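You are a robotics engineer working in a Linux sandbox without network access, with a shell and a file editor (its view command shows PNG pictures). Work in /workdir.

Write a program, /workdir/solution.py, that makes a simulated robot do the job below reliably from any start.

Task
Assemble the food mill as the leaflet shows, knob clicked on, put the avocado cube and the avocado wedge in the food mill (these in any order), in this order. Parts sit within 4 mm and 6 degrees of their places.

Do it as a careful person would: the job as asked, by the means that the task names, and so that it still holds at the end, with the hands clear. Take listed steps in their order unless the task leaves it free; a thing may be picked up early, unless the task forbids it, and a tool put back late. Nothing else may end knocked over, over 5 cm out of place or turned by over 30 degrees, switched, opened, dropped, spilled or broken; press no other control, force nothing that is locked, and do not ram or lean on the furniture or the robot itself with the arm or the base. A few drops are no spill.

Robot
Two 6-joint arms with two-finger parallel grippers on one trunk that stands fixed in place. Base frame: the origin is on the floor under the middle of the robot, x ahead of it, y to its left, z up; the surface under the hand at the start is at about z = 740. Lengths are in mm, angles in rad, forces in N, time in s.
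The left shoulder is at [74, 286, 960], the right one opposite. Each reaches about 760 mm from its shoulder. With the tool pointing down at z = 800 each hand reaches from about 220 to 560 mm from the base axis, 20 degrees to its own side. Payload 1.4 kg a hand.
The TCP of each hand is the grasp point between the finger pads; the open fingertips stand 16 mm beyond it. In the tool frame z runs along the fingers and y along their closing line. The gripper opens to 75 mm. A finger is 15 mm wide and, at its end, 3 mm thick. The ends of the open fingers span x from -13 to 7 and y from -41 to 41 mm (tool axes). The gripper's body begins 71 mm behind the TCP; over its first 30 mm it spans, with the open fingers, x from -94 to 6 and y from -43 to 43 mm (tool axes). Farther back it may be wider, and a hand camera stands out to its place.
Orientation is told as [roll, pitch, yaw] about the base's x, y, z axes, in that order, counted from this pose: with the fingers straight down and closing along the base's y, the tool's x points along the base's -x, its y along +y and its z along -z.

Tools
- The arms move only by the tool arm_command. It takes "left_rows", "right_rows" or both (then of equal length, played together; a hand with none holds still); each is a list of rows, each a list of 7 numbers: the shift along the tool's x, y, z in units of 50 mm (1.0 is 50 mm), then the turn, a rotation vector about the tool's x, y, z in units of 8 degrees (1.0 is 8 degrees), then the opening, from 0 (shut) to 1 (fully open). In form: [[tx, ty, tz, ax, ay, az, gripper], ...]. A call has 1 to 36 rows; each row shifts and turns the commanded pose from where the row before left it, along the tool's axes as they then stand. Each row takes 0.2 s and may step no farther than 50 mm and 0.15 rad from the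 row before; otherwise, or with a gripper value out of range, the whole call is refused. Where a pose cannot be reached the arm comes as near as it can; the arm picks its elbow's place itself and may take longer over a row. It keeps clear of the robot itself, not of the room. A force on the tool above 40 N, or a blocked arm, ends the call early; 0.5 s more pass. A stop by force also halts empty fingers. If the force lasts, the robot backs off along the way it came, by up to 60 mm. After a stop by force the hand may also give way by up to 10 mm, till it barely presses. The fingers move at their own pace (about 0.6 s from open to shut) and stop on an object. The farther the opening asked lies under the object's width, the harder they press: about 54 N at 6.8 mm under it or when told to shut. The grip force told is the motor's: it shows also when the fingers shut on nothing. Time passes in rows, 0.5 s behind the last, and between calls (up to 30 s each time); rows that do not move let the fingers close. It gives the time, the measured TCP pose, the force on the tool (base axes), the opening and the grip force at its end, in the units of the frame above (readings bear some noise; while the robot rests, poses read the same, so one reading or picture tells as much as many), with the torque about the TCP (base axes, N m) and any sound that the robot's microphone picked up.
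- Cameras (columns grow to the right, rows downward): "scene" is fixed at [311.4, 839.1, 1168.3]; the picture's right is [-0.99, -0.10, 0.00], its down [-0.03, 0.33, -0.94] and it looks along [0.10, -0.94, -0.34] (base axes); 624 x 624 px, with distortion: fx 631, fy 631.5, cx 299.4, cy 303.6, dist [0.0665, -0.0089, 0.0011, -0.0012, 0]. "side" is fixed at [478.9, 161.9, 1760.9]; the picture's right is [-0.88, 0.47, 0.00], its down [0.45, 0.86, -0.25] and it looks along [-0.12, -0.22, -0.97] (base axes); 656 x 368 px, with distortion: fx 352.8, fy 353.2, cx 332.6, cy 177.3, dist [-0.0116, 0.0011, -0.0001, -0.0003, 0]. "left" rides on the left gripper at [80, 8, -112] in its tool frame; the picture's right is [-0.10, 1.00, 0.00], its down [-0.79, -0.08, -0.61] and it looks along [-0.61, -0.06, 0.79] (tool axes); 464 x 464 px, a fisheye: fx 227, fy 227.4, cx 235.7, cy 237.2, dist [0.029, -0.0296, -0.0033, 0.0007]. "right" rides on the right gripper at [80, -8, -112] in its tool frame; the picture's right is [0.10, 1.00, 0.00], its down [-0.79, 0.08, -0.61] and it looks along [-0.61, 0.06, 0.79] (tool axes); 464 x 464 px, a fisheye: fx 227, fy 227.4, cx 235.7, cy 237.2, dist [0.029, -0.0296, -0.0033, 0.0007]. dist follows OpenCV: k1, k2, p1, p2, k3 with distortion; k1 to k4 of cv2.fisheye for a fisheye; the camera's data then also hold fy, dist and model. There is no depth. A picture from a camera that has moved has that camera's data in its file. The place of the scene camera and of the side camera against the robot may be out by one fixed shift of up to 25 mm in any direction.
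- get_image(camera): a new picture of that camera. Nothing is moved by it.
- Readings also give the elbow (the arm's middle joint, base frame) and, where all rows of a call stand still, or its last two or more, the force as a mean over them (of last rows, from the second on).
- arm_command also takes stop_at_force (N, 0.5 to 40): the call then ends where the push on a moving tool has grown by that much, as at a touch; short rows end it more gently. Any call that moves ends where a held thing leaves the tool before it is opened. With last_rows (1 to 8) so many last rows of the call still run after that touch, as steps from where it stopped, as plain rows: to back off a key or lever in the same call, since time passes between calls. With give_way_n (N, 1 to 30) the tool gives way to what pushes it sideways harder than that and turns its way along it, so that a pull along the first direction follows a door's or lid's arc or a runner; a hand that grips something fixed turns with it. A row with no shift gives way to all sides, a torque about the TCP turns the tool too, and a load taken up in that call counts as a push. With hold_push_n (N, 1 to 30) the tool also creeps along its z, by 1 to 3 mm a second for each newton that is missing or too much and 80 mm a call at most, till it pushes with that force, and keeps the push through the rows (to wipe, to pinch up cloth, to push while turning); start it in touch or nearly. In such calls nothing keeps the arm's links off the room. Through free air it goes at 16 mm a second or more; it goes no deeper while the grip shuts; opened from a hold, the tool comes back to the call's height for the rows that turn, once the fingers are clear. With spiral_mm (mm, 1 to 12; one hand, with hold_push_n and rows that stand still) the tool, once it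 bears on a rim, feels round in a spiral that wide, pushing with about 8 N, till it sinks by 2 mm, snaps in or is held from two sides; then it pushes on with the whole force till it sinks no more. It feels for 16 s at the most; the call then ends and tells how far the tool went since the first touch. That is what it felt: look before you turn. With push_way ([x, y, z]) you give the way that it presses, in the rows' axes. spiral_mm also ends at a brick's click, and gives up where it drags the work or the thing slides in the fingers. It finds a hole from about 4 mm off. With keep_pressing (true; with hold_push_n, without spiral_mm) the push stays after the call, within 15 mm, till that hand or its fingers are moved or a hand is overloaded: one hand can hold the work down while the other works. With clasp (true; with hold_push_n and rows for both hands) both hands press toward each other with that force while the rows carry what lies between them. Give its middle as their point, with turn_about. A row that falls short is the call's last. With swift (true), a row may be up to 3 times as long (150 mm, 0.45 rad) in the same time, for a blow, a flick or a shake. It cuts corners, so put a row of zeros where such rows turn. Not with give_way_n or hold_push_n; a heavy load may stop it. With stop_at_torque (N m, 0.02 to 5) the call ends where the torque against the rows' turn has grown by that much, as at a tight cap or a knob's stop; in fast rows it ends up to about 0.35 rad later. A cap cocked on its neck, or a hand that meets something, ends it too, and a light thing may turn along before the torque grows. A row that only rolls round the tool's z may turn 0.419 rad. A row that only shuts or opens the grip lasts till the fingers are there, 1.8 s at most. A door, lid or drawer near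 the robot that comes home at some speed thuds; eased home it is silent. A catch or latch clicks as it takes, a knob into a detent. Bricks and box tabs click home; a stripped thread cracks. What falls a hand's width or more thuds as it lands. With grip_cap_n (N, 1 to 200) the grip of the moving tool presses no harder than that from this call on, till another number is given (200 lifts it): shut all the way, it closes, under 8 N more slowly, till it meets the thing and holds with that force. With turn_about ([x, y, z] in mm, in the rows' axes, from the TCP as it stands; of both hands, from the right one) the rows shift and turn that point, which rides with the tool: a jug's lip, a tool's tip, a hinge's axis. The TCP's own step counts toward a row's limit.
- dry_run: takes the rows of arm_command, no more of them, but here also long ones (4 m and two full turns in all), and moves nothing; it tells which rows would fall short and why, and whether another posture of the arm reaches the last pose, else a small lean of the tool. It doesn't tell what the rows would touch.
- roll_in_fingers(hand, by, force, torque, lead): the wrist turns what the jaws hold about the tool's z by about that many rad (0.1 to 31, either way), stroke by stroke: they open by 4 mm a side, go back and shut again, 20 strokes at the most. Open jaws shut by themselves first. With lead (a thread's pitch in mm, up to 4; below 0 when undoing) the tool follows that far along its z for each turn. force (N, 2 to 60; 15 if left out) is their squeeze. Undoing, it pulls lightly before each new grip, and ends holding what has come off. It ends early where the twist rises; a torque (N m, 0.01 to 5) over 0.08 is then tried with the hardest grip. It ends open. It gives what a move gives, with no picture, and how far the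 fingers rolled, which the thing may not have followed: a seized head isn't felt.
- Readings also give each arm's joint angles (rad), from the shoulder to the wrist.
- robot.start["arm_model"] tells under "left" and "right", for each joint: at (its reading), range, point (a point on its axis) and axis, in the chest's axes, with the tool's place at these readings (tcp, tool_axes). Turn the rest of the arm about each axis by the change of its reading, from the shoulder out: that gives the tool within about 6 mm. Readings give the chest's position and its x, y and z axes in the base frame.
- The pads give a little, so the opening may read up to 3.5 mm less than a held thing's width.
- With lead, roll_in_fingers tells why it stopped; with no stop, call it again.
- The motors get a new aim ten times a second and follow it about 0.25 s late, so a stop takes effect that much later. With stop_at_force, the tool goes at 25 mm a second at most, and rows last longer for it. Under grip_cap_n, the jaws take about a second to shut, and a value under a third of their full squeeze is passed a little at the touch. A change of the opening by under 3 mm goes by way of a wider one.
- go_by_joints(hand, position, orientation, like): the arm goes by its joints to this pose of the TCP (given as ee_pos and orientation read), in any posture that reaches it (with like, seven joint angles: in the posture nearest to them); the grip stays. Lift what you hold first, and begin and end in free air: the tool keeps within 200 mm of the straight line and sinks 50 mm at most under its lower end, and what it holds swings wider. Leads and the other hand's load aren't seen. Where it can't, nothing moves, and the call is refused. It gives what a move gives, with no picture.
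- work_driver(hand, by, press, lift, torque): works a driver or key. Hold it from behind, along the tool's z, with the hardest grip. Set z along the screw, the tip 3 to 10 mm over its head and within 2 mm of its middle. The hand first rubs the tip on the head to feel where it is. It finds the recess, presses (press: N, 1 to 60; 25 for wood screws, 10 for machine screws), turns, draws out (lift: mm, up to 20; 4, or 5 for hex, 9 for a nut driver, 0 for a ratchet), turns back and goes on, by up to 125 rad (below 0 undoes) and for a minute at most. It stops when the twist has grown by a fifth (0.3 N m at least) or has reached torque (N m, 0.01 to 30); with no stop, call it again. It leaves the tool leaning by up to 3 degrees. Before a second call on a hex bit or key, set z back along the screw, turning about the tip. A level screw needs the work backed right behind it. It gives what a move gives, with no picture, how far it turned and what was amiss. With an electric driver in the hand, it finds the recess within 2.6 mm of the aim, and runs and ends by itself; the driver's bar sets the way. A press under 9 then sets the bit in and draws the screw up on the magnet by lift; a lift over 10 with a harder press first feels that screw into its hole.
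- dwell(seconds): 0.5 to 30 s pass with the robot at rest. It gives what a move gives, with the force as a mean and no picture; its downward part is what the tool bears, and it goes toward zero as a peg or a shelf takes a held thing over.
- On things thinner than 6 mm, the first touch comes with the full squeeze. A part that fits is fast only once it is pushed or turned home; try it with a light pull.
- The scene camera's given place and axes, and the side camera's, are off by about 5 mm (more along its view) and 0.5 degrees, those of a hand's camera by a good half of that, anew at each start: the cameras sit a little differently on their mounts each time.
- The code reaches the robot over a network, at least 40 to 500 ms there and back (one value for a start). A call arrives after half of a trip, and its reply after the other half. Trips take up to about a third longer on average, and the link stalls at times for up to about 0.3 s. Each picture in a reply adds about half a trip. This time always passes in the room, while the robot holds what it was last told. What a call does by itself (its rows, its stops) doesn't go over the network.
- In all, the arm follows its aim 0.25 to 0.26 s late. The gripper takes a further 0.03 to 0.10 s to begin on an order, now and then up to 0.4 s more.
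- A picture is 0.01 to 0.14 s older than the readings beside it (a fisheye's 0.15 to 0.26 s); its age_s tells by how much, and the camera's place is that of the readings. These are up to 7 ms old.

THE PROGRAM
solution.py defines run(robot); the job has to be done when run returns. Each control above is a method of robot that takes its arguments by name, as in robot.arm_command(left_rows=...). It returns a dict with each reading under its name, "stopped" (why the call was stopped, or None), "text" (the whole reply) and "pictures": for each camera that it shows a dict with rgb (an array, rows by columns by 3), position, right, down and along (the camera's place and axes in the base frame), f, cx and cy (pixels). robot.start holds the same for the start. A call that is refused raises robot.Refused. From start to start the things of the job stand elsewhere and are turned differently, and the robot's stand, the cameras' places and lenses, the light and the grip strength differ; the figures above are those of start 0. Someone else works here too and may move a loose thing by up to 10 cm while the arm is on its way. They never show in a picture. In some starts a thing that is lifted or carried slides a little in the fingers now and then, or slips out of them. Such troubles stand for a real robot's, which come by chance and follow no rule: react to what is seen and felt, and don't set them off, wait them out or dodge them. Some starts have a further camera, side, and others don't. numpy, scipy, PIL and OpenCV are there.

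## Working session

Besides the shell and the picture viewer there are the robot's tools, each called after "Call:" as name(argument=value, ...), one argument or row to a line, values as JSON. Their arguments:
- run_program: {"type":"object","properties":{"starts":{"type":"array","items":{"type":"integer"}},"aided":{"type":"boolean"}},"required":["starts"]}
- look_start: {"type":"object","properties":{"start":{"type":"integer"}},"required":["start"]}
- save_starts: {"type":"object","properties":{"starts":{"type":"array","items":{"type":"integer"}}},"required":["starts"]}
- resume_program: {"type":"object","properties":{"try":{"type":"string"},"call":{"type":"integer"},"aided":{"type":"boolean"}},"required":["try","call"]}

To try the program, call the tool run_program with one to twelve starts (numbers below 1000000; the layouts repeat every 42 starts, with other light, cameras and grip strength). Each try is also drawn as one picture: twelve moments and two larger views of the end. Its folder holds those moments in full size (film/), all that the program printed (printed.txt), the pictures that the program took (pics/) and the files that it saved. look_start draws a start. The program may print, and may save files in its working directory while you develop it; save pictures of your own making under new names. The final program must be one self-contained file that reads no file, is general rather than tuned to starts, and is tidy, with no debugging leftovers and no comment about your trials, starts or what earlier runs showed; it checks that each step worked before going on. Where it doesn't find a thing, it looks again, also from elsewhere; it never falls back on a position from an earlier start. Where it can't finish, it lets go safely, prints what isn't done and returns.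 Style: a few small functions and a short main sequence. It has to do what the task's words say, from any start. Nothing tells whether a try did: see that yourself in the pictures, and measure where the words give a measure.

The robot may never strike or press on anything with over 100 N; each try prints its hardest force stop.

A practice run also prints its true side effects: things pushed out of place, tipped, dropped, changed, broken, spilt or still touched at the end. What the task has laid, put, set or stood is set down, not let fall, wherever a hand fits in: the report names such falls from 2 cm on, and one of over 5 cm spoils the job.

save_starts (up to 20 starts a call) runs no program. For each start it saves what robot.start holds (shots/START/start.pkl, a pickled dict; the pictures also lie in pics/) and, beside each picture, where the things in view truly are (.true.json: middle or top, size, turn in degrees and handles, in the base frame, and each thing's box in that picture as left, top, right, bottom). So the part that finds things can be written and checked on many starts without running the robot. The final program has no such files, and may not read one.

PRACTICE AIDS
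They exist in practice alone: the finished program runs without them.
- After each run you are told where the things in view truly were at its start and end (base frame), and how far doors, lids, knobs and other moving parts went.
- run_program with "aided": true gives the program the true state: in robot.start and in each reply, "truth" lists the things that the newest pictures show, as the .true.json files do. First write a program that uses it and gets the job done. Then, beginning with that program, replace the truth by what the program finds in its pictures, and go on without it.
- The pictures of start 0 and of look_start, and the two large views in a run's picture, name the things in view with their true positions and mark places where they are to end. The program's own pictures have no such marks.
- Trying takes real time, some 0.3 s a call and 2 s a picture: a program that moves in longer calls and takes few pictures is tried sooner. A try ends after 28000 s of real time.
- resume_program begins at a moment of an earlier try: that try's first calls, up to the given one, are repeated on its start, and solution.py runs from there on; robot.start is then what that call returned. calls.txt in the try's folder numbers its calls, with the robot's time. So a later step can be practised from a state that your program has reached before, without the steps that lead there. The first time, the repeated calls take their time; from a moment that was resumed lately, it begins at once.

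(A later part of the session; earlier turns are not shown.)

```bash
cd /workdir && cat src/j_look.py src/k_steps.py
```

```text
# ---------------------------------------------------------------- looking

SURVEY = [  # for the left hand: x, y, heading, pitch, roll
    (300, 330, 0, -10, 0), (290, 120, -20, -10, 0), (430, 0, -40, 20, 0), (545, 40, -25, 30, 0),
    (550, 140, -15, 30, -80), (540, 360, 10, 22, 0), (400, 290, 70, 20, 0), (380, 380, -80, 20, 0)]
SURVEY_SHIFTS = [0, 30, -20] * 3
FIRM, LEVEL, TILTED = np.array([[0.3, 0.3, 0.3, 0.1, 0.1, 0.5], [4, 4, 3, 0.1, 0.1, 6], [4, 4, 3, 6, 6, 6]])
HELD = np.array([2, 0.4, 2, 0.7, 4, 0.7])


def tour(arms, shift):
    """Pictures from all over the counter, one arm after the other."""
    views = []
    for arm in arms:
        for x, y, *angles in SURVEY:
            heading, pitch, roll = np.radians(angles)
            arm.travel(pointing([x, -arm.side * (y + shift), 945], -arm.side * heading, pitch) @ spin('z', arm.side * roll))
            views.append(arm.look(0.8))
        arm.park()
    return views


def learn_camera(arm, views):
    """Where an arm's camera truly sits, and the counter's colour in it."""
    for view in views:
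        mask_hands(view)
    arm.mount, arm.wood, arm.sight = find_mount(views[2:6]), wood_tone(views), views[0]
    for view in views:
        view.correct(view.error)
        mask_hands(view, (view.tool, view.width))


def survey(arms, shift):
    """Look the counter over with the free hands. The first time, this also tells how far the joints are from their readings."""
    views, new = tour([arm for arm in arms if not arm.load], shift), [] if ATLAS.views else arms
    for arm in new:
        learn_camera(arm, [view for view in views if view.arm is arm])
    ATLAS.extend(views)
    for arm in new:
        arm.usual_offset = np.median([view.error for view in views if view.arm is arm], 0)
    return Volume(views)


def next_step():
    return next(step for step in STEPS if not step.done)


def mill_parts():
    return [BASIN] + [step.thing for step in STEPS if step.done and step.base]


def locate_mill(volume):
    """Find the basin, or the hopper on it; what is in there has moved along."""
    placed = [BASIN] + [step.thing for step in STEPS if step.done]
    mark, frames = placed[:2][-1], [thing.frame for thing in placed]
    before = mark.frame
    for thing in THINGS:
        thing.frame = None
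    found = find(mark, volume, [36 * (mark is HOPPER)], [before] * (before is not None))
    for thing, frame in zip(placed, frames):
        thing.frame = frame if found is None else found if thing is mark else found @ inv(before) @ frame


def shows_in_hopper(thing, views):
    """Whether the views show avocado in the hopper besides any put there before. If so, this piece is taken to lie there."""
    places = DISC.frame[:3, 3] + grid(*[np.arange(-58, 59, 2)] * 2, [20])
    known = cKDTree(skins(step.thing for step in STEPS if step.done and not step.base)[:, :2])
    places = places[(norm(places - DISC.frame[:3, 3], axis=1) < 60) & (known.query(places[:, :2])[0] > 7)]
    seen = np.array([visible(view, places, depth_picture(view, skins(mill_parts()))) for view in views])
    green = np.array([sample(colours(view)[..., GREEN], view.project(places)) for view in views])
    places = places[np.sum(seen * green, 0) > 0.5 * seen.sum(0)]
    if len(places) < 40:
        return False
    across = np.linalg.eigh(np.cov(places[:, :2].T))[1][:, 0]
    thing.frame = pose(places.mean(0) - 12 * UP) @ spin('z', azimuth(across))
    return True


def locate(volume, holding):
    """Find the mill and, unless a hand is busy holding, all loose things. What doesn't show is left where it was last seen."""
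    before = {thing: thing.frame for thing in THINGS}
    locate_mill(volume)
    for thing in [thing for thing in THINGS if thing.frame is None and not holding]:
        hints = [before[thing]] * (before[thing] is not None)
        hints += [seat(step, azimuth(hint[:3, 0])) for hint in hints for step in STEPS if step.thing is thing and step.base in mill_parts()]
        floors = [0, 4, 12] * 2 + [42] * (STEPS[0].done and thing not in (CUBE, WEDGE))
        thing.frame = find(thing, volume, floors if thing.size < 70 else [0] + [36] * bool(hints), hints)
    step = next_step()
    if not step.base and step.thing.frame is None and not holding:
        step.done = shows_in_hopper(step.thing, volume.views)
    for thing in THINGS:
        thing.frame = before[thing] if thing.frame is None else thing.frame
        if thing.frame is None and thing not in (DISH, BOARD):
            raise Trouble(f'the {thing.name} is not in sight')
    if not holding:
        orient_knob(volume.views)
        CLUTTER.skin, CLUTTER.brink = clutter(volume, skins(THINGS)), counter_grid(3)[~volume.counter]


def cover(view, *but):
    """Points on all that may hide something in a view: the things and the other hand."""
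    other = view.arm.other
    hand = np.vstack([finger_skins(other.width, 1.2), block([-94, -45, -100], [6, 45, -62])])
    return np.vstack([obstacles(CLUTTER, *but), apply(other.tool, hand)])


def best_move(things, views, moves, doubt=0.003):
    """The one of these moves that puts the things' outlines on the views' edges best; each mm costs this doubt."""
    centre = things[0].centre
    drift = norm(apply(moves, centre[None])[:, 0] - centre, axis=1) + norm(six(moves)[:, 3:], axis=1) / 2
    score = -doubt * len(views) * drift
    for view in views:
        depth, outlines = depth_picture(view, cover(view)), []
        for thing in things:
            points, ways, edges = np.hsplit(thing.outline(view, thing.frame), 3)
            outlines.append(np.hstack([apply(thing.frame, points), ways @ thing.frame[:3, :3].T, edges]))
        outline = np.vstack(outlines)
        outline = outline[visible(view, outline[:, :3], depth)]
        if len(outline) > 10:
            score += edge_score(view, moves, outline[::len(outline) // 150 + 1])
    return moves[score.argmax()]


def shifts(way, reach):
    """Moves across a direction, up to this distance."""
    return pose(grid(*[np.arange(-reach, reach + 0.1, 1.5)] * 2) @ np.linalg.svd(way[None])[2][1:])


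def anchor(views):
    """Learn from the surroundings in these views where their hands truly are."""
    ATLAS.extend(views)
    for view in views:
        view.arm.correct(view.error)


def relocate(view, move):
    """Take it that a view's hand truly is where this move brings it."""
    view.correct(inverse(view.arm.side, move @ view.tool) - view.q)
    view.arm.correct(view.error)


def observe(spreads, views, reaches=(5, 4, 3, 2, 1.5)):
    """Fit things, each with how far it may be off, and the views to each other; a held thing is off in the tool's axes.
    Gives the share of each thing's outline that showed where it should."""
    things, count = list(spreads), len(spreads)
    holders = {view.arm.load: j for j, view in enumerate(views)}
    pivots = [views[holders[thing]].tool @ pose(PAD) if thing in holders else pose(thing.centre) for thing in things]
    centre, starts = things[0].centre, [inv(pivot) @ thing.frame for pivot, thing in zip(pivots, things)]

    def drift(x, j):
        return about(centre, nudge(x[..., 6 * (count + j):][..., :6]))

    def moved(x, i):
        frame = pivots[i] @ nudge(x[..., 6 * i:6 * i + 6]) @ starts[i]
        return drift(x, holders[things[i]]) @ frame if things[i] in holders else frame

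    spread = np.r_[np.ravel(list(spreads.values())), np.outer([view.play for view in views], [1, 1, 1, 0.12, 0.12, 0.12]).ravel()]
    x, hits, counts = fit(things, views, lambda x, i, j: inv(drift(x, j)) @ moved(x, i), spread, reaches,
                          [cover(view, *things) for view in views])
    for j, view in enumerate(views):
        relocate(view, drift(x, j))
    for i, thing in enumerate(things):
        thing.frame = moved(x, i)
        if thing in holders:
            arm = views[holders[thing]].arm
            arm.hold = inv(arm.tool) @ thing.frame
    return dict(zip(things, hits.sum(1) / (counts.sum(1) + 5)))
# ---------------------------------------------------------------- handling

def squared(grip):
    """A skew grip as it is once the closing fingers have turned the piece."""
    skew = wrap(4 * azimuth(grip[:3, 1])) / 4
    return spin('z', -skew) @ grip


def pick(step, arm, grip):
    thing, views = step.thing, []
    arm.opening = step.opening
    if not arm.approach(thing.frame @ grip, step.clear + 45):
        return
    for heights in ([step.clear + 20, step.clear], [8, 0], []):
        views.append(arm.look())
        if len(views) == 1:
            anchor(views)
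            thing.frame = best_move([thing], views, shifts(thing.centre - views[0].eye, 15)) @ thing.frame
        if observe({thing: LEVEL if level(thing.frame) else TILTED}, views)[thing] < 0.3:
            raise Trouble(f'the {thing.name} is not where it was')
        views[-1].play = 0.6
        for height in heights:
            arm.shift(lifted(thing.frame @ grip, height))
    arm.set_fingers(0, step.force)
    if not step.widths[0] < arm.width < step.widths[1]:
        let_go(arm, step, step.opening)
        step.doubt[int(arm.side > 0)] += gap(grip, step.poses)[1] < 25
        raise Trouble(f'the fingers missed the {thing.name}')
    hold = nudge(six(inv(arm.tool) @ thing.frame @ grip) * [1, 0, 1, 0, 1, 0]) @ inv(grip if step.base else squared(grip))
    if thing is KNOB:
        before = KNOB.frame
        orient_knob(views)
        hold = hold @ inv(before) @ KNOB.frame
    arm.load, arm.hold = thing, hold
    for _ in range(3):
        arm.shift(lifted(arm.tool, 10))


def let_go(arm, step, opening):
    arm.load = None
    arm.set_fingers(opening)
    top = lifted(arm.tool, step.clear + 15)
    arm.shift(lifted(arm.tool, 12))
    arm.shift(top)


def bring_to(arm, goal, height):
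    """Move the held thing to a height over its goal; gives how far above that it stays."""
    return arm.shift(lifted(goal, height) @ inv(arm.hold))


def set_down(arm, step, goal, settled):
    if not arm.approach(goal @ inv(arm.hold), 40):
        return
    for height in (25, 12, 5, 1, -3, -6, -9):
        if bring_to(arm, goal, height) > 2.5 and height < 5:
            break
    let_go(arm, step, arm.width + SPARE)
    step.thing.frame = settled
    arm.park()


def post_watcher(arm, spot, tools):
    """Bring the other hand's camera to where it sees this one's work from the side, if there is such a place."""
    for view in viewpoints(arm.other, spot, tools):
        aims = arm.other.route(view)
        if arm.other.can_follow(aims):
            return arm.other.send(aims)


def slides(arm):
    """The moves by which a held thing may have slid between the pads."""
    step = min(100 / arm.load.size, 5)
    x, z, turn = grid(np.arange(-9, 9.1, 1.5), np.arange(-9, 9.1, 1.5), step * np.arange(-8, 9)).T
    pivot = arm.tool @ pose(PAD)
    return pivot @ pose(np.c_[x, 0 * x, z]) @ spin('y', np.radians(turn)) @ inv(pivot)


def register(arm, views, first):
    thing, mill = arm.load, mill_parts()
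    if first:
        anchor(views)
        move = best_move(mill, views, shifts(UP, 9))
        for part in mill:
            part.frame = move @ part.frame
        thing.frame = best_move([thing], views, slides(arm), 0.01) @ thing.frame
    spread = HELD * (1 if first else 0.4) * [1, 1, 1, 1, min(1, (thing.size / 60) ** 1.5), 1]
    if observe({thing: spread, **{part: FIRM * first for part in mill}}, views)[mill[:2][-1]] < 0.22 * first:
        raise Trouble('the mill is not where it was')


def watch(arm, first=False):
    """Bring what is known of the held thing and of both hands' places at the mill up to date."""
    register(arm, [arm.look(2 if first else 1), arm.other.look(1.5 if first else 0.3)], first)


def align(arm, step, goal):
    """Come down until the held thing is just over its way in."""
    for attempt in range(4):
        for heights in ([25, 14], [8, 4]):
            for height in heights:
                bring_to(arm, goal, step.entry + height)
            watch(arm)
        if norm((step.thing.frame - goal)[:2, 3]) < step.tolerance * (1 + attempt / 3):
            return
        bring_to(arm, goal, step.entry + 40)
    raise Trouble(f'the {step.thing.name} does not come over its place')


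def hook_in(arm, goal):
    """Dip the hopper's far side into the basin, slide it up to the wall there, which centres it, and lower the handle."""
    for tilt, back, height in [(15, 6, 6), (15, 6, 0), (12, 0, -1), (7, -2, -1), (2, -2.5, -1), (0, -2.5, -3)]:
        bring_to(arm, hooked(goal, tilt, back), height)


def lower(arm, step, goal):
    """Come down until the held thing is at its goal or bears on something; gives its height over the goal."""
    align(arm, step, hooked(goal) if step.thing is HOPPER else goal)
    if step.thing is HOPPER:
        hook_in(arm, goal)
    else:
        for height in np.linspace(step.entry + 4, -2, int(step.entry / 12) + 4)[1:]:
            if bring_to(arm, goal, height) > 5:
                break
    watch(arm)
    return (step.thing.frame - goal)[2, 3]


def click(arm):
    """Press on the knob, harder and harder, until it snaps."""
    start = arm.aim
    for _ in range(4):
        if 'snap' not in arm.heard:
            arm.push(np.outer([0.5, 1, 1, 1], -4 * UP))
    arm.send(slide(arm.aim, start, np.linspace(0.2, 1, 5)))


def seat_part(arm, step, goal):
    arm.heard = ''
    for _ in range(3):
        watch(arm, True)
        goal = seat(step, azimuth(goal[:3, 0])) if step.base else goal
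        height = lower(arm, step, goal)
        if step.thing is KNOB and height < 8:
            click(arm)
        if 'snap' in arm.heard if step.thing is KNOB else height < (4 if step.base else 20):
            return
        bring_to(arm, goal, step.entry + 40)
    if step.thing is KNOB:  # its hole may be at the other end
        arm.hold = arm.hold @ KNOB_FLIP
    raise Trouble(f'the {step.thing.name} does not go home')


def sits(step, views):
    """Whether a part shows in its seat."""
    share = observe({step.thing: TILTED / 2, **{part: 0 * FIRM for part in mill_parts()}}, views)[step.thing]
    if step.thing is HOPPER:  # the basin may have given way to it
        BASIN.frame = pose([*HOPPER.frame[:2, 3], BASIN.frame[2, 3]])
    return bool(share > 0.12 and np.abs(step.thing.frame - seat(step, 0))[:3, 3].max() < 4.5 and norm(step.thing.frame[2, :2]) * step.thing.size < 5)


def insert(arm, step, goal):
    tools = lifted(goal @ inv(arm.hold), np.linspace(0, step.entry + 40, 4))
    if not arm.approach(tools[0], step.entry + 40):
        return
    post_watcher(arm, goal[:3, 3] + step.entry * UP, tools)
    seat_part(arm, step, goal)
    step.done = step.thing is KNOB
    let_go(arm, step, arm.width + SPARE)
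    if step.base and not step.done:
        step.done = sits(step, [arm.look(2), arm.other.look(0.3)])
    arm.other.park()
    if not step.base:
        arm.travel(overhead(arm, step.thing.centre))
        step.done = shows_in_hopper(step.thing, [arm.look()])
    if not step.done:
        raise Trouble(f'the {step.thing.name} is not in its place')
    arm.park()


def do(arms, step):
    """Bring a thing to its place, putting it down and gripping it anew on the way if need be."""
    for _ in range(12):
        holder = next((arm for arm in arms if arm.load), None)
        if step.done:
            return
        elif holder:
            goals = choose_goal(arms, holder, step)
            (insert if len(goals) == 1 else set_down)(holder, step, *goals)
        else:
            pick(step, *choose_grip(arms, step))
    raise Trouble(f'the {step.thing.name} does not come into a good grip')


def clear_away(arms):
    for arm in sorted(arms, key=lambda arm: arm.side * arm.tool[1, 3]):
        arm.restart()


def give_up(arms):
    """Put down what is still held, and take the hands away."""
    clear_away(arms)
    for arm in arms * 4:
        if arm.load:
            rests = resting_poses(arm.load)
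            set_down(arm, next_step(), *rests[hold_costs([arm], next_step(), inv(arm.hold)[None], rests[:, 0], 60).argmin()])


def run(robot):
    arms = [Arm(robot, 'left'), Arm(robot, 'right')]
    arms[0].other, arms[1].other = arms[1], arms[0]
    for shift in SURVEY_SHIFTS:
        try:
            clear_away(arms)
            locate(survey(arms, shift), any(arm.load for arm in arms))
            for step in STEPS:
                do(arms, step)
            return print('The mill is assembled and both pieces of avocado are in it.')
        except (Trouble, robot.Refused) as trouble:
            print(f'Trouble: {trouble}.')
    print('Not done:', ', '.join(step.thing.name for step in STEPS if not step.done))
    with contextlib.suppress(Trouble, robot.Refused):
        give_up(arms)
```

```bash
cd /workdir && cat src/b_edges.py src/c_hand.py src/e_things.py
```

```text
# ---------------------------------------------------------------- shapes, and fitting them to pictures

LIGHTER, LESS_RED, LESS_GREEN, ANY_EDGE = np.array([[1.0, 0, 0], [0, -1, 0], [0, 0.6, -0.8], [0, 0, 0]])


def along(line, step):
    """Evenly spaced points on a line given by its corners."""
    line = np.asarray(line, float)
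    run = np.r_[0, np.cumsum(norm(np.diff(line, axis=0), axis=1))]
    marks = np.union1d(np.linspace(0, run[-1], int(run[-1] / step) + 2), run if len(line) < 12 else [])
    return np.stack([np.interp(marks, run, column) for column in line.T], -1)


def ring(radius, z, count=64):
    angle = np.linspace(0, 2 * np.pi, count + 1)
    return np.stack([radius * np.cos(angle), radius * np.sin(angle), z + 0 * angle], -1)


def lathe(*profile, step=2.0):
    """Points on a turned body, from (radius, z) pairs."""
    return np.vstack([ring(r, z, max(int(6.3 * r / step), int(48 / step))) for r, z in along(profile, step)])


def rounded(length, width, corner, z):
    """Outline of a rectangle with round corners."""
    circle = ring(corner, z, 32)[:-1]
    line = circle + np.repeat([[1, 1, 0], [-1, 1, 0], [-1, -1, 0], [1, -1, 0]], 8, 0) * (np.array([length, width, 0]) / 2 - corner)
    return np.vstack([line, line[:1]])


def block(low, high, corner=0.0, step=2.0):
    """Points on a box with round edges."""
    points = grid(*[np.linspace(a, b, int((b - a) / step) + 2) for a, b in zip(low, high)])
    points = points[(np.isclose(points, low) | np.isclose(points, high)).any(1)]
    core = np.clip(points, np.add(low, corner), np.subtract(high, corner))
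    return core + corner * unit(points - core)


class Shape:
    """Pieces (surface points, colour, edge) and lines (corners, edge). A convex piece has an edge:
    the colour step (Lab) across its outline."""

    def __init__(self, pieces, lines=()):
        self.pieces, self.lines = pieces, list(lines)
        self.skin = np.vstack([points for points, _, _ in pieces])
        self.middle = (self.skin.min(0) + self.skin.max(0)) / 2
        self.size = norm(self.skin - self.middle, axis=1).max()

    def outline(self, view, frame, spacing=1.5):
        """Points on the edges that a view could show, their directions, and their colour steps."""
        lines, eye = list(self.lines), apply(inv(frame), view.eye[None])[0]
        for points, _, edge in self.pieces:
            if edge is not None:
                local = (points - eye) @ np.linalg.svd((points[::7].mean(0) - eye)[None])[2].T
                corners = cv2.convexHull((1000 * local[:, 1:] / local[:, :1]).astype(np.float32), returnPoints=False)[:, 0]
                line = points[np.r_[corners, corners[0]]]
                pixels = view.project(apply(frame, line)).astype(np.float32)
                lines.append((line if cv2.contourArea(pixels, True) > 0 else line[::-1], edge))
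        found = []
        for line, edge in lines:
            run = np.r_[0, np.cumsum(norm(np.diff(view.project(apply(frame, line)), axis=0), axis=1))]
            marks = np.arange(spacing / 2, run[-1], spacing)
            before, after = (np.stack([np.interp(marks + d, run, column) for column in line.T], -1) for d in (-0.3, 0.3))
            found.append(np.hstack([(before + after) / 2, unit(after - before), np.tile(edge, (len(marks), 1))]))
        return np.vstack(found)


def depth_picture(view, points):
    """For each pixel, how far it is to the nearest of these surface points."""
    depth = np.full(view.clear.shape, 1e4, np.float32)
    pixels = np.round(view.project(points)).astype(int)
    inside = ((pixels >= 0) & (pixels < depth.shape[::-1])).all(1)
    np.minimum.at(depth, (pixels[inside, 1], pixels[inside, 0]), norm(points[inside] - view.eye, axis=1).astype(np.float32))
    return cv2.dilate(cv2.erode(depth, np.ones((5, 5))), np.ones((7, 7)))


def visible(view, points, depth):
    pixels = view.project(points)
    return (sample(view.clear, pixels) > 0) & (sample(depth, pixels, cv2.INTER_NEAREST) > norm(points - view.eye, axis=-1) - 5)


def edge_profiles(view, frame, outline, offsets):
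    """Pixels and normals of an outline, and the edge strength at these offsets along the normals."""
    points, directions, edges = np.hsplit(outline, 3)
    pixels = view.project(apply(frame, points))
    way = unit(view.project(apply(frame, points + 0.1 * directions)) - pixels)
    normals = np.stack([way[..., 1], -way[..., 0]], -1)
    places = pixels[..., None, :] + offsets[:, None] * normals[..., None, :]
    change = view.lab(places + 0.8 * normals[..., None, :]) - view.lab(places - 0.8 * normals[..., None, :])
    signed = np.maximum(np.sum(change * edges[:, None], -1), 0)
    return pixels, normals, np.where(edges.any(1)[:, None], signed, norm(change * [0.7, 1, 1], axis=-1))


def nearest_edges(view, frame, outline, reach):
    """The edge in the picture that goes with each point of an outline, its normal, and a weight."""
    offsets = np.arange(-reach - 0.5, reach + 0.75, 0.5)
    pixels, normals, strength = edge_profiles(view, frame, outline, offsets)
    strength = ndimage.gaussian_filter(strength, (0.7, 0.7))
    left, middle, right = strength[:, :-2], strength[:, 1:-1], strength[:, 2:]
    merit = middle / (middle + 8) * np.exp(-0.5 * (offsets[1:-1] / reach) ** 2) * ((middle >= left) & (middle >= right))
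    best = np.arange(len(pixels)), merit.argmax(1)
    bend = np.maximum(2 * middle[best] - left[best] - right[best], 1e-3)
    offset = offsets[1:-1][best[1]] + np.clip(0.25 * (right[best] - left[best]) / bend, -0.25, 0.25)
    weight = (merit[best] > 0) * middle[best] ** 2 / (middle[best] ** 2 + 9)
    return pixels + offset[:, None] * normals, normals, weight


def fit(shapes, views, place, spread, reaches=(4, 3, 2, 1.5), others=None):
    """Move shapes onto the edges in the views. place(x, i, j) is the pose of shape i in view j for the
    numbers x, which start at 0 and are trusted within spread; others are points that may hide edges in each view.
    Gives x, and for each shape and view how many outline points lie on edges and how many there are."""
    spread = np.asarray(spread, float) + 1e-4
    x, steps = np.zeros(len(spread)), np.vstack([np.zeros(len(spread)), 0.01 * np.eye(len(spread))])
    for reach in reaches:
        found = []
        for j, view in enumerate(views):
            frames = [place(x + steps, i, j) for i in range(len(shapes))]
            depth = depth_picture(view, np.vstack((others or [])[j:j + 1] + [apply(f[0], s.skin) for s, f in zip(shapes, frames)]))
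            for i, (shape, frame) in enumerate(zip(shapes, frames)):
                outline = shape.outline(view, frame[0])
                outline = outline[visible(view, apply(frame[0], outline[:, :3]), depth)]
                if len(outline):
                    edges, normals, weight = nearest_edges(view, frame[0], outline, reach)
                    misses = np.sum((view.project(apply(frame, outline[:, :3])) - edges) * normals, -1)
                    found.append(np.vstack([0 * weight + i * len(views) + j, weight, misses[0], 100 * (misses[1:] - misses[0])]))
        found = np.hstack(found + [np.zeros((3 + len(x), 0))])
        (slot, weight, miss), swell = found[:3], np.zeros(len(shapes) * len(views))  # a whole outline may show a little too wide
        slope, doubt = np.vstack([found[3:], slot == np.arange(len(swell))[:, None]]), np.r_[spread, swell + 0.8] ** -2.0
        change = 0 * doubt
        for width in (reach, reach / 2, reach / 3, reach / 4):
            trust = weight / (1 + ((miss + change @ slope) / width) ** 2) ** 2
            change = -np.linalg.solve(slope * trust @ slope.T + np.diag(doubt), slope @ (trust * miss) + np.r_[x, swell] * doubt)
        x = x + change[:len(x)]
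    hits = weight * np.exp(-((miss + change @ slope) / 0.6) ** 2)
    return x, *(np.bincount(slot.astype(int), each, len(swell)).reshape(len(shapes), -1) for each in (hits, None))


def edge_score(view, frames, outline, reach=1.0):
    """How well an outline lies on edges at each of these poses."""
    strength = edge_profiles(view, frames, outline, np.array([-reach, 0, reach]))[2].max(-1)
    return np.mean(strength / (strength + 8), -1)
# ---------------------------------------------------------------- the hand's shape, in the tool frame

FINGER = np.array([  # z, x of the back, thickness; the front is at x = 7
    [15, -6, 2.5], [8, -12.5, 3.5], [0, -20, 5], [-10, -28, 6.6], [-16, -33, 8.6], [-26, -43, 12.9],
    [-34, -53, 16.2], [-42, -66, 19.5], [-50, -85, 22], [-54, -94, 23], [-70, -94, 24]])
FINGER_EDGE = np.array([  # the open finger's outline as the hand's own camera sees it
    [7, 57.0, -42], [7, 53.7, -34], [7, 49.95, -25], [7, 46.1, -16], [7, 44.15, -10], [7, 42.45, 0], [7, 41.0, 8],
    [7, 39.8, 14.4], [7, 37.5, 14.4], [-4.3, 37.5, 14.4], [-6.4, 37.5, 12], [-13.8, 37.5, 4], [-19.7, 37.5, -4],
    [-25.9, 37.5, -14], [-33.7, 37.5, -26]])
OPEN_FINGERS = Shape([(FINGER_EDGE, BLACK, None)], [(FINGER_EDGE[::-1], LIGHTER), (FINGER_EDGE * [1, -1, 1], LIGHTER)])


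def hand_solids(width):
    """Convex pieces: slices of both fingers, then the slide, the body and the wrist."""
    cuts = [grid([back, 7], [width / 2, width / 2 + thick], [z]) for z, back, thick in FINGER]
    slices = [np.vstack(pair) * [1, side, 1] for pair in zip(cuts, cuts[1:]) for side in (1, -1)]
    return slices + [grid([-92, 7], [-width / 2 - 24, width / 2 + 24], [-72, -62]), grid([-94, 6], [-45, 45], [-100, -70]),
                     np.vstack([ring(31, -95, 16), ring(31, -200, 16)]) - [HAND[0], 0, 0]]


def finger_skins(width, step):
    z = np.arange(15, -66, -step)
    back, thick = (np.interp(-z, -FINGER[:, 0], FINGER[:, k]) for k in (1, 2))
    finger = np.vstack([grid(np.linspace(b, 7, int(2 + (7 - b) / step / 2)), [width / 2, width / 2 + t], [h]) for h, b, t in zip(z, back, thick)])
    return np.vstack([finger, finger * [1, -1, 1]])


def hand_skin(width):
    """Points on the fingers, and with some room to spare on the body, the wrist and the camera."""
    side = max(47, width / 2 + 26)
    return np.vstack([finger_skins(width, 4), block([-96, -side, -100], [9, side, -62], 4, 11),
                      lathe((36, -112), (36, -200), step=15) - [HAND[0], 0, 0], along([[0, 0, -112], [60, 0, -112]], 8),
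                      block([60, -27, -132], [100, 27, -92], 20, 9)])


def mask_hands(view, *hands):
    """Mark the black corners of a view, and these hands (pose, opening), as not usable."""
    hidden = np.ones(view.clear.shape, np.uint8)
    cv2.circle(hidden, tuple(view.centre.astype(int)), 240, 0, -1)
    for tool, width in hands:
        for solid in hand_solids(width):
            hull = cv2.convexHull(view.project(apply(tool, solid)).astype(np.float32))
            cv2.fillConvexPoly(hidden, np.round(hull).astype(np.int32), 1)
    view.clear = 1 - cv2.dilate(hidden, np.ones((4, 4)), borderValue=1, borderType=cv2.BORDER_CONSTANT)


def find_mount(views):
    """The camera's true pose on the hand, from where the open fingers show in these views."""
    stated, first = views[0].arm.stated, views[0]
    tries = stated @ nudge(grid(*[np.arange(-7.5, 8, 1.5)] * 2, np.arange(-12, 13, 1.5), [0], [0], [0]))
    outline = OPEN_FINGERS.outline(first, first.tool, 6)
    rough = tries[edge_score(first, first.frame @ inv(tries), outline).argmax()]
    x = fit([OPEN_FINGERS], views, lambda x, i, j: views[j].frame @ inv(rough @ nudge(x)), [3, 3, 3, 0.1, 0.1, 0.1])[0]
    return rough @ nudge(x)
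# ---------------------------------------------------------------- the things (origin under the middle, z up)

class Thing(Shape):
    """A shape with a name and a pose. Its first piece is the one that stands out most in pictures.
    lies are the groups of tilts that it may be found at. rests are the ways to put it down: the tilt at which it is
    let go, the tilt at which it settles, and its roll. twins are the turns that leave it the same."""

    def __init__(self, name, pieces, lines=(), lies=([0],), rests=((0, 0, 0),), twins=np.eye(4)[None]):
        super().__init__(pieces, [(line, ANY_EDGE) for line in lines])
        self.name, self.lies, self.rests, self.twins, self.frame = name, lies, rests, twins, None
        terms = [(points, colour) for points, colour, _ in pieces if colour is not None]
        terms += [(np.vstack([along(line, 2) for line in lines]), EDGE)] if len(lines) else []
        marks, rng, skin = [], np.random.default_rng(0), cKDTree(self.skin)
        for points, colour in terms:
            halo = points + 8 * unit(points - points.mean(0))
            halo = halo[np.argsort(-skin.query(halo)[0])[:len(halo) // 2]]
            marks += [np.c_[rng.choice(spots, 48), np.full((48, 2), [colour, sign])] for spots, sign in ((points, 1), (halo, -0.7 * (colour != WOOD)))]
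        self.marks = np.stack(marks, 1).reshape(-1, 5)

    @property
    def centre(self):
        return apply(self.frame, self.middle[None])[0]


def blade(radius, angle):
    return np.stack([radius * np.cos(angle), radius * np.sin(angle), 1 + 17.7 * (angle / np.pi - 0.5)], -1)


def chunk(length, taper):
    """A piece of avocado: widest at the top, and thinner toward its ends."""
    x, y, z = block([-10.75, -length / 2, 0], [10.75, length / 2, 23.3], 4).T
    end, flare = taper * (2 * y / length) ** 2, 0.88 + z / 95
    return np.stack([x * (1 - end) * flare, y * (1 if taper else flare), z + end * (10.5 - 1.3 * z)], -1)


POST_TOP, TUBE_TOP, RIM, SEAT = 106.0, 70.5, 68.0, 4.0
ANY_WAY, END_OR_SIDE = range(5, 125, 5), [(0, 0, 0), *grid([70, 90, 110], [90], [0, 180])]
ROUND = spin('z', np.radians(np.arange(0, 360, 10)))
SPRING_FLIP, KNOB_FLIP = pose(np.outer([20, 18], UP)) @ spin('x', np.pi)
HALF_TURN = np.linspace(0.5, 1.5, 64) * np.pi
CRANK_GRIP = lathe(*[(9.7 - 4.4 * s * s, 83.5 + 13.5 * s) for s in np.linspace(-1, 1, 13)]) + [48.6, 0, 0]

BASIN = Thing('basin', [(lathe((42, 0), (58, 18), (68, 44), (71, 66)), YELLOW, None), (lathe((50, 66), (66, 70)), GREY, None),
                        (lathe((0, 4), (42, 4), step=3), None, None)],
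              [ring(72.5, 72), ring(67, 72)])
HOPPER = Thing('hopper', [(block([90, -11.5, 54], [152, 11.5, 68], 3), RED, LESS_RED), (block([74, -8, 60], [90, 8, 64]), None, None),
                          (lathe((40, SEAT), (45.6, SEAT), (46, 18), (71.6, RIM), (76, RIM), (60, 40)), None, None),
                          (lathe((60, 40), (76, 36.5), (64, 36), (64, 27), (53, 27), (48, 18), (48, 0)), None, None)],
               [ring(76, RIM), ring(71.6, RIM), ring(40, SEAT), ring(76, 36.5), ring(48, 0)], [[0], range(5, 35, 5)])
DISC = Thing('disc', [(lathe((0, 2), (44.5, 2)), GREY, None), (lathe((3.5, 8), (3.5, POST_TOP), (0, POST_TOP)), None, ANY_EDGE),
                      (lathe((7, 0), (7, 5)), None, None)], [ring(44.5, 2)], [[0], ANY_WAY], twins=ROUND)
PADDLE = Thing('paddle', [(CRANK_GRIP, RED, LESS_RED), (lathe((8.8, 0), (8.8, TUBE_TOP), (4.4, TUBE_TOP)), GREY, ANY_EDGE),
                          (blade(*grid(np.arange(9, 42.5, 1.5), HALF_TURN).T), GREY, None),
                          (block([9, -6, 66], [54, 6, 70]), GREY, None)],
               [np.vstack([blade(12, HALF_TURN[:1]), blade(42, HALF_TURN), blade(12, HALF_TURN[-1:])]), ring(4.4, TUBE_TOP)],
               [[0, 3], ANY_WAY], [(55, 55, 28)])
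SPRING = Thing('spring', [(lathe((7.2, 0), (7.2, 20)), GREY, ANY_EDGE), (lathe((6, 0), (6, 20)), EDGE, None)], 
               [], [[0], [90]], END_OR_SIDE, np.vstack([ROUND, ROUND @ SPRING_FLIP]))
KNOB = Thing('knob', [(lathe((5, 0), (9.5, 0), (11.4, 1.9), (11.4, 16.1), (9.5, 18), (0, 18)), BLACK, LIGHTER)],
             [], [[0], [90], [30, 45, 60]], END_OR_SIDE, ROUND)
CUBE = Thing('avocado cube', [(chunk(28, 0), GREEN, LESS_GREEN)])
WEDGE = Thing('avocado wedge', [(chunk(47, 0.4), GREEN, LESS_GREEN)])
DISH = Thing('dish', [(along(rounded(116, 60, 14, 5), 2), BLUE, None), (along(rounded(122, 66, 17, 9), 2), None, None),
                      (block([-55, -27, 3], [55, 27, 4]), None, None)], [rounded(126, 70, 19, 9)])
BOARD = Thing('board', [(along(rounded(150, 100, 10, 12), 2), EDGE, None), (block([-74, -49, 11], [74, 49, 12]), WOOD, None),
                        (lathe((3.5, 12), (3.5, 34)) - [28, 0, 0], EDGE, None), (lathe((3.5, 12), (3.5, 22)) + [52, -28, 0], EDGE, None)],
              [rounded(150, 100, 10, 10)])
THINGS = [BASIN, HOPPER, DISH, BOARD, DISC, PADDLE, WEDGE, CUBE, KNOB, SPRING]
```

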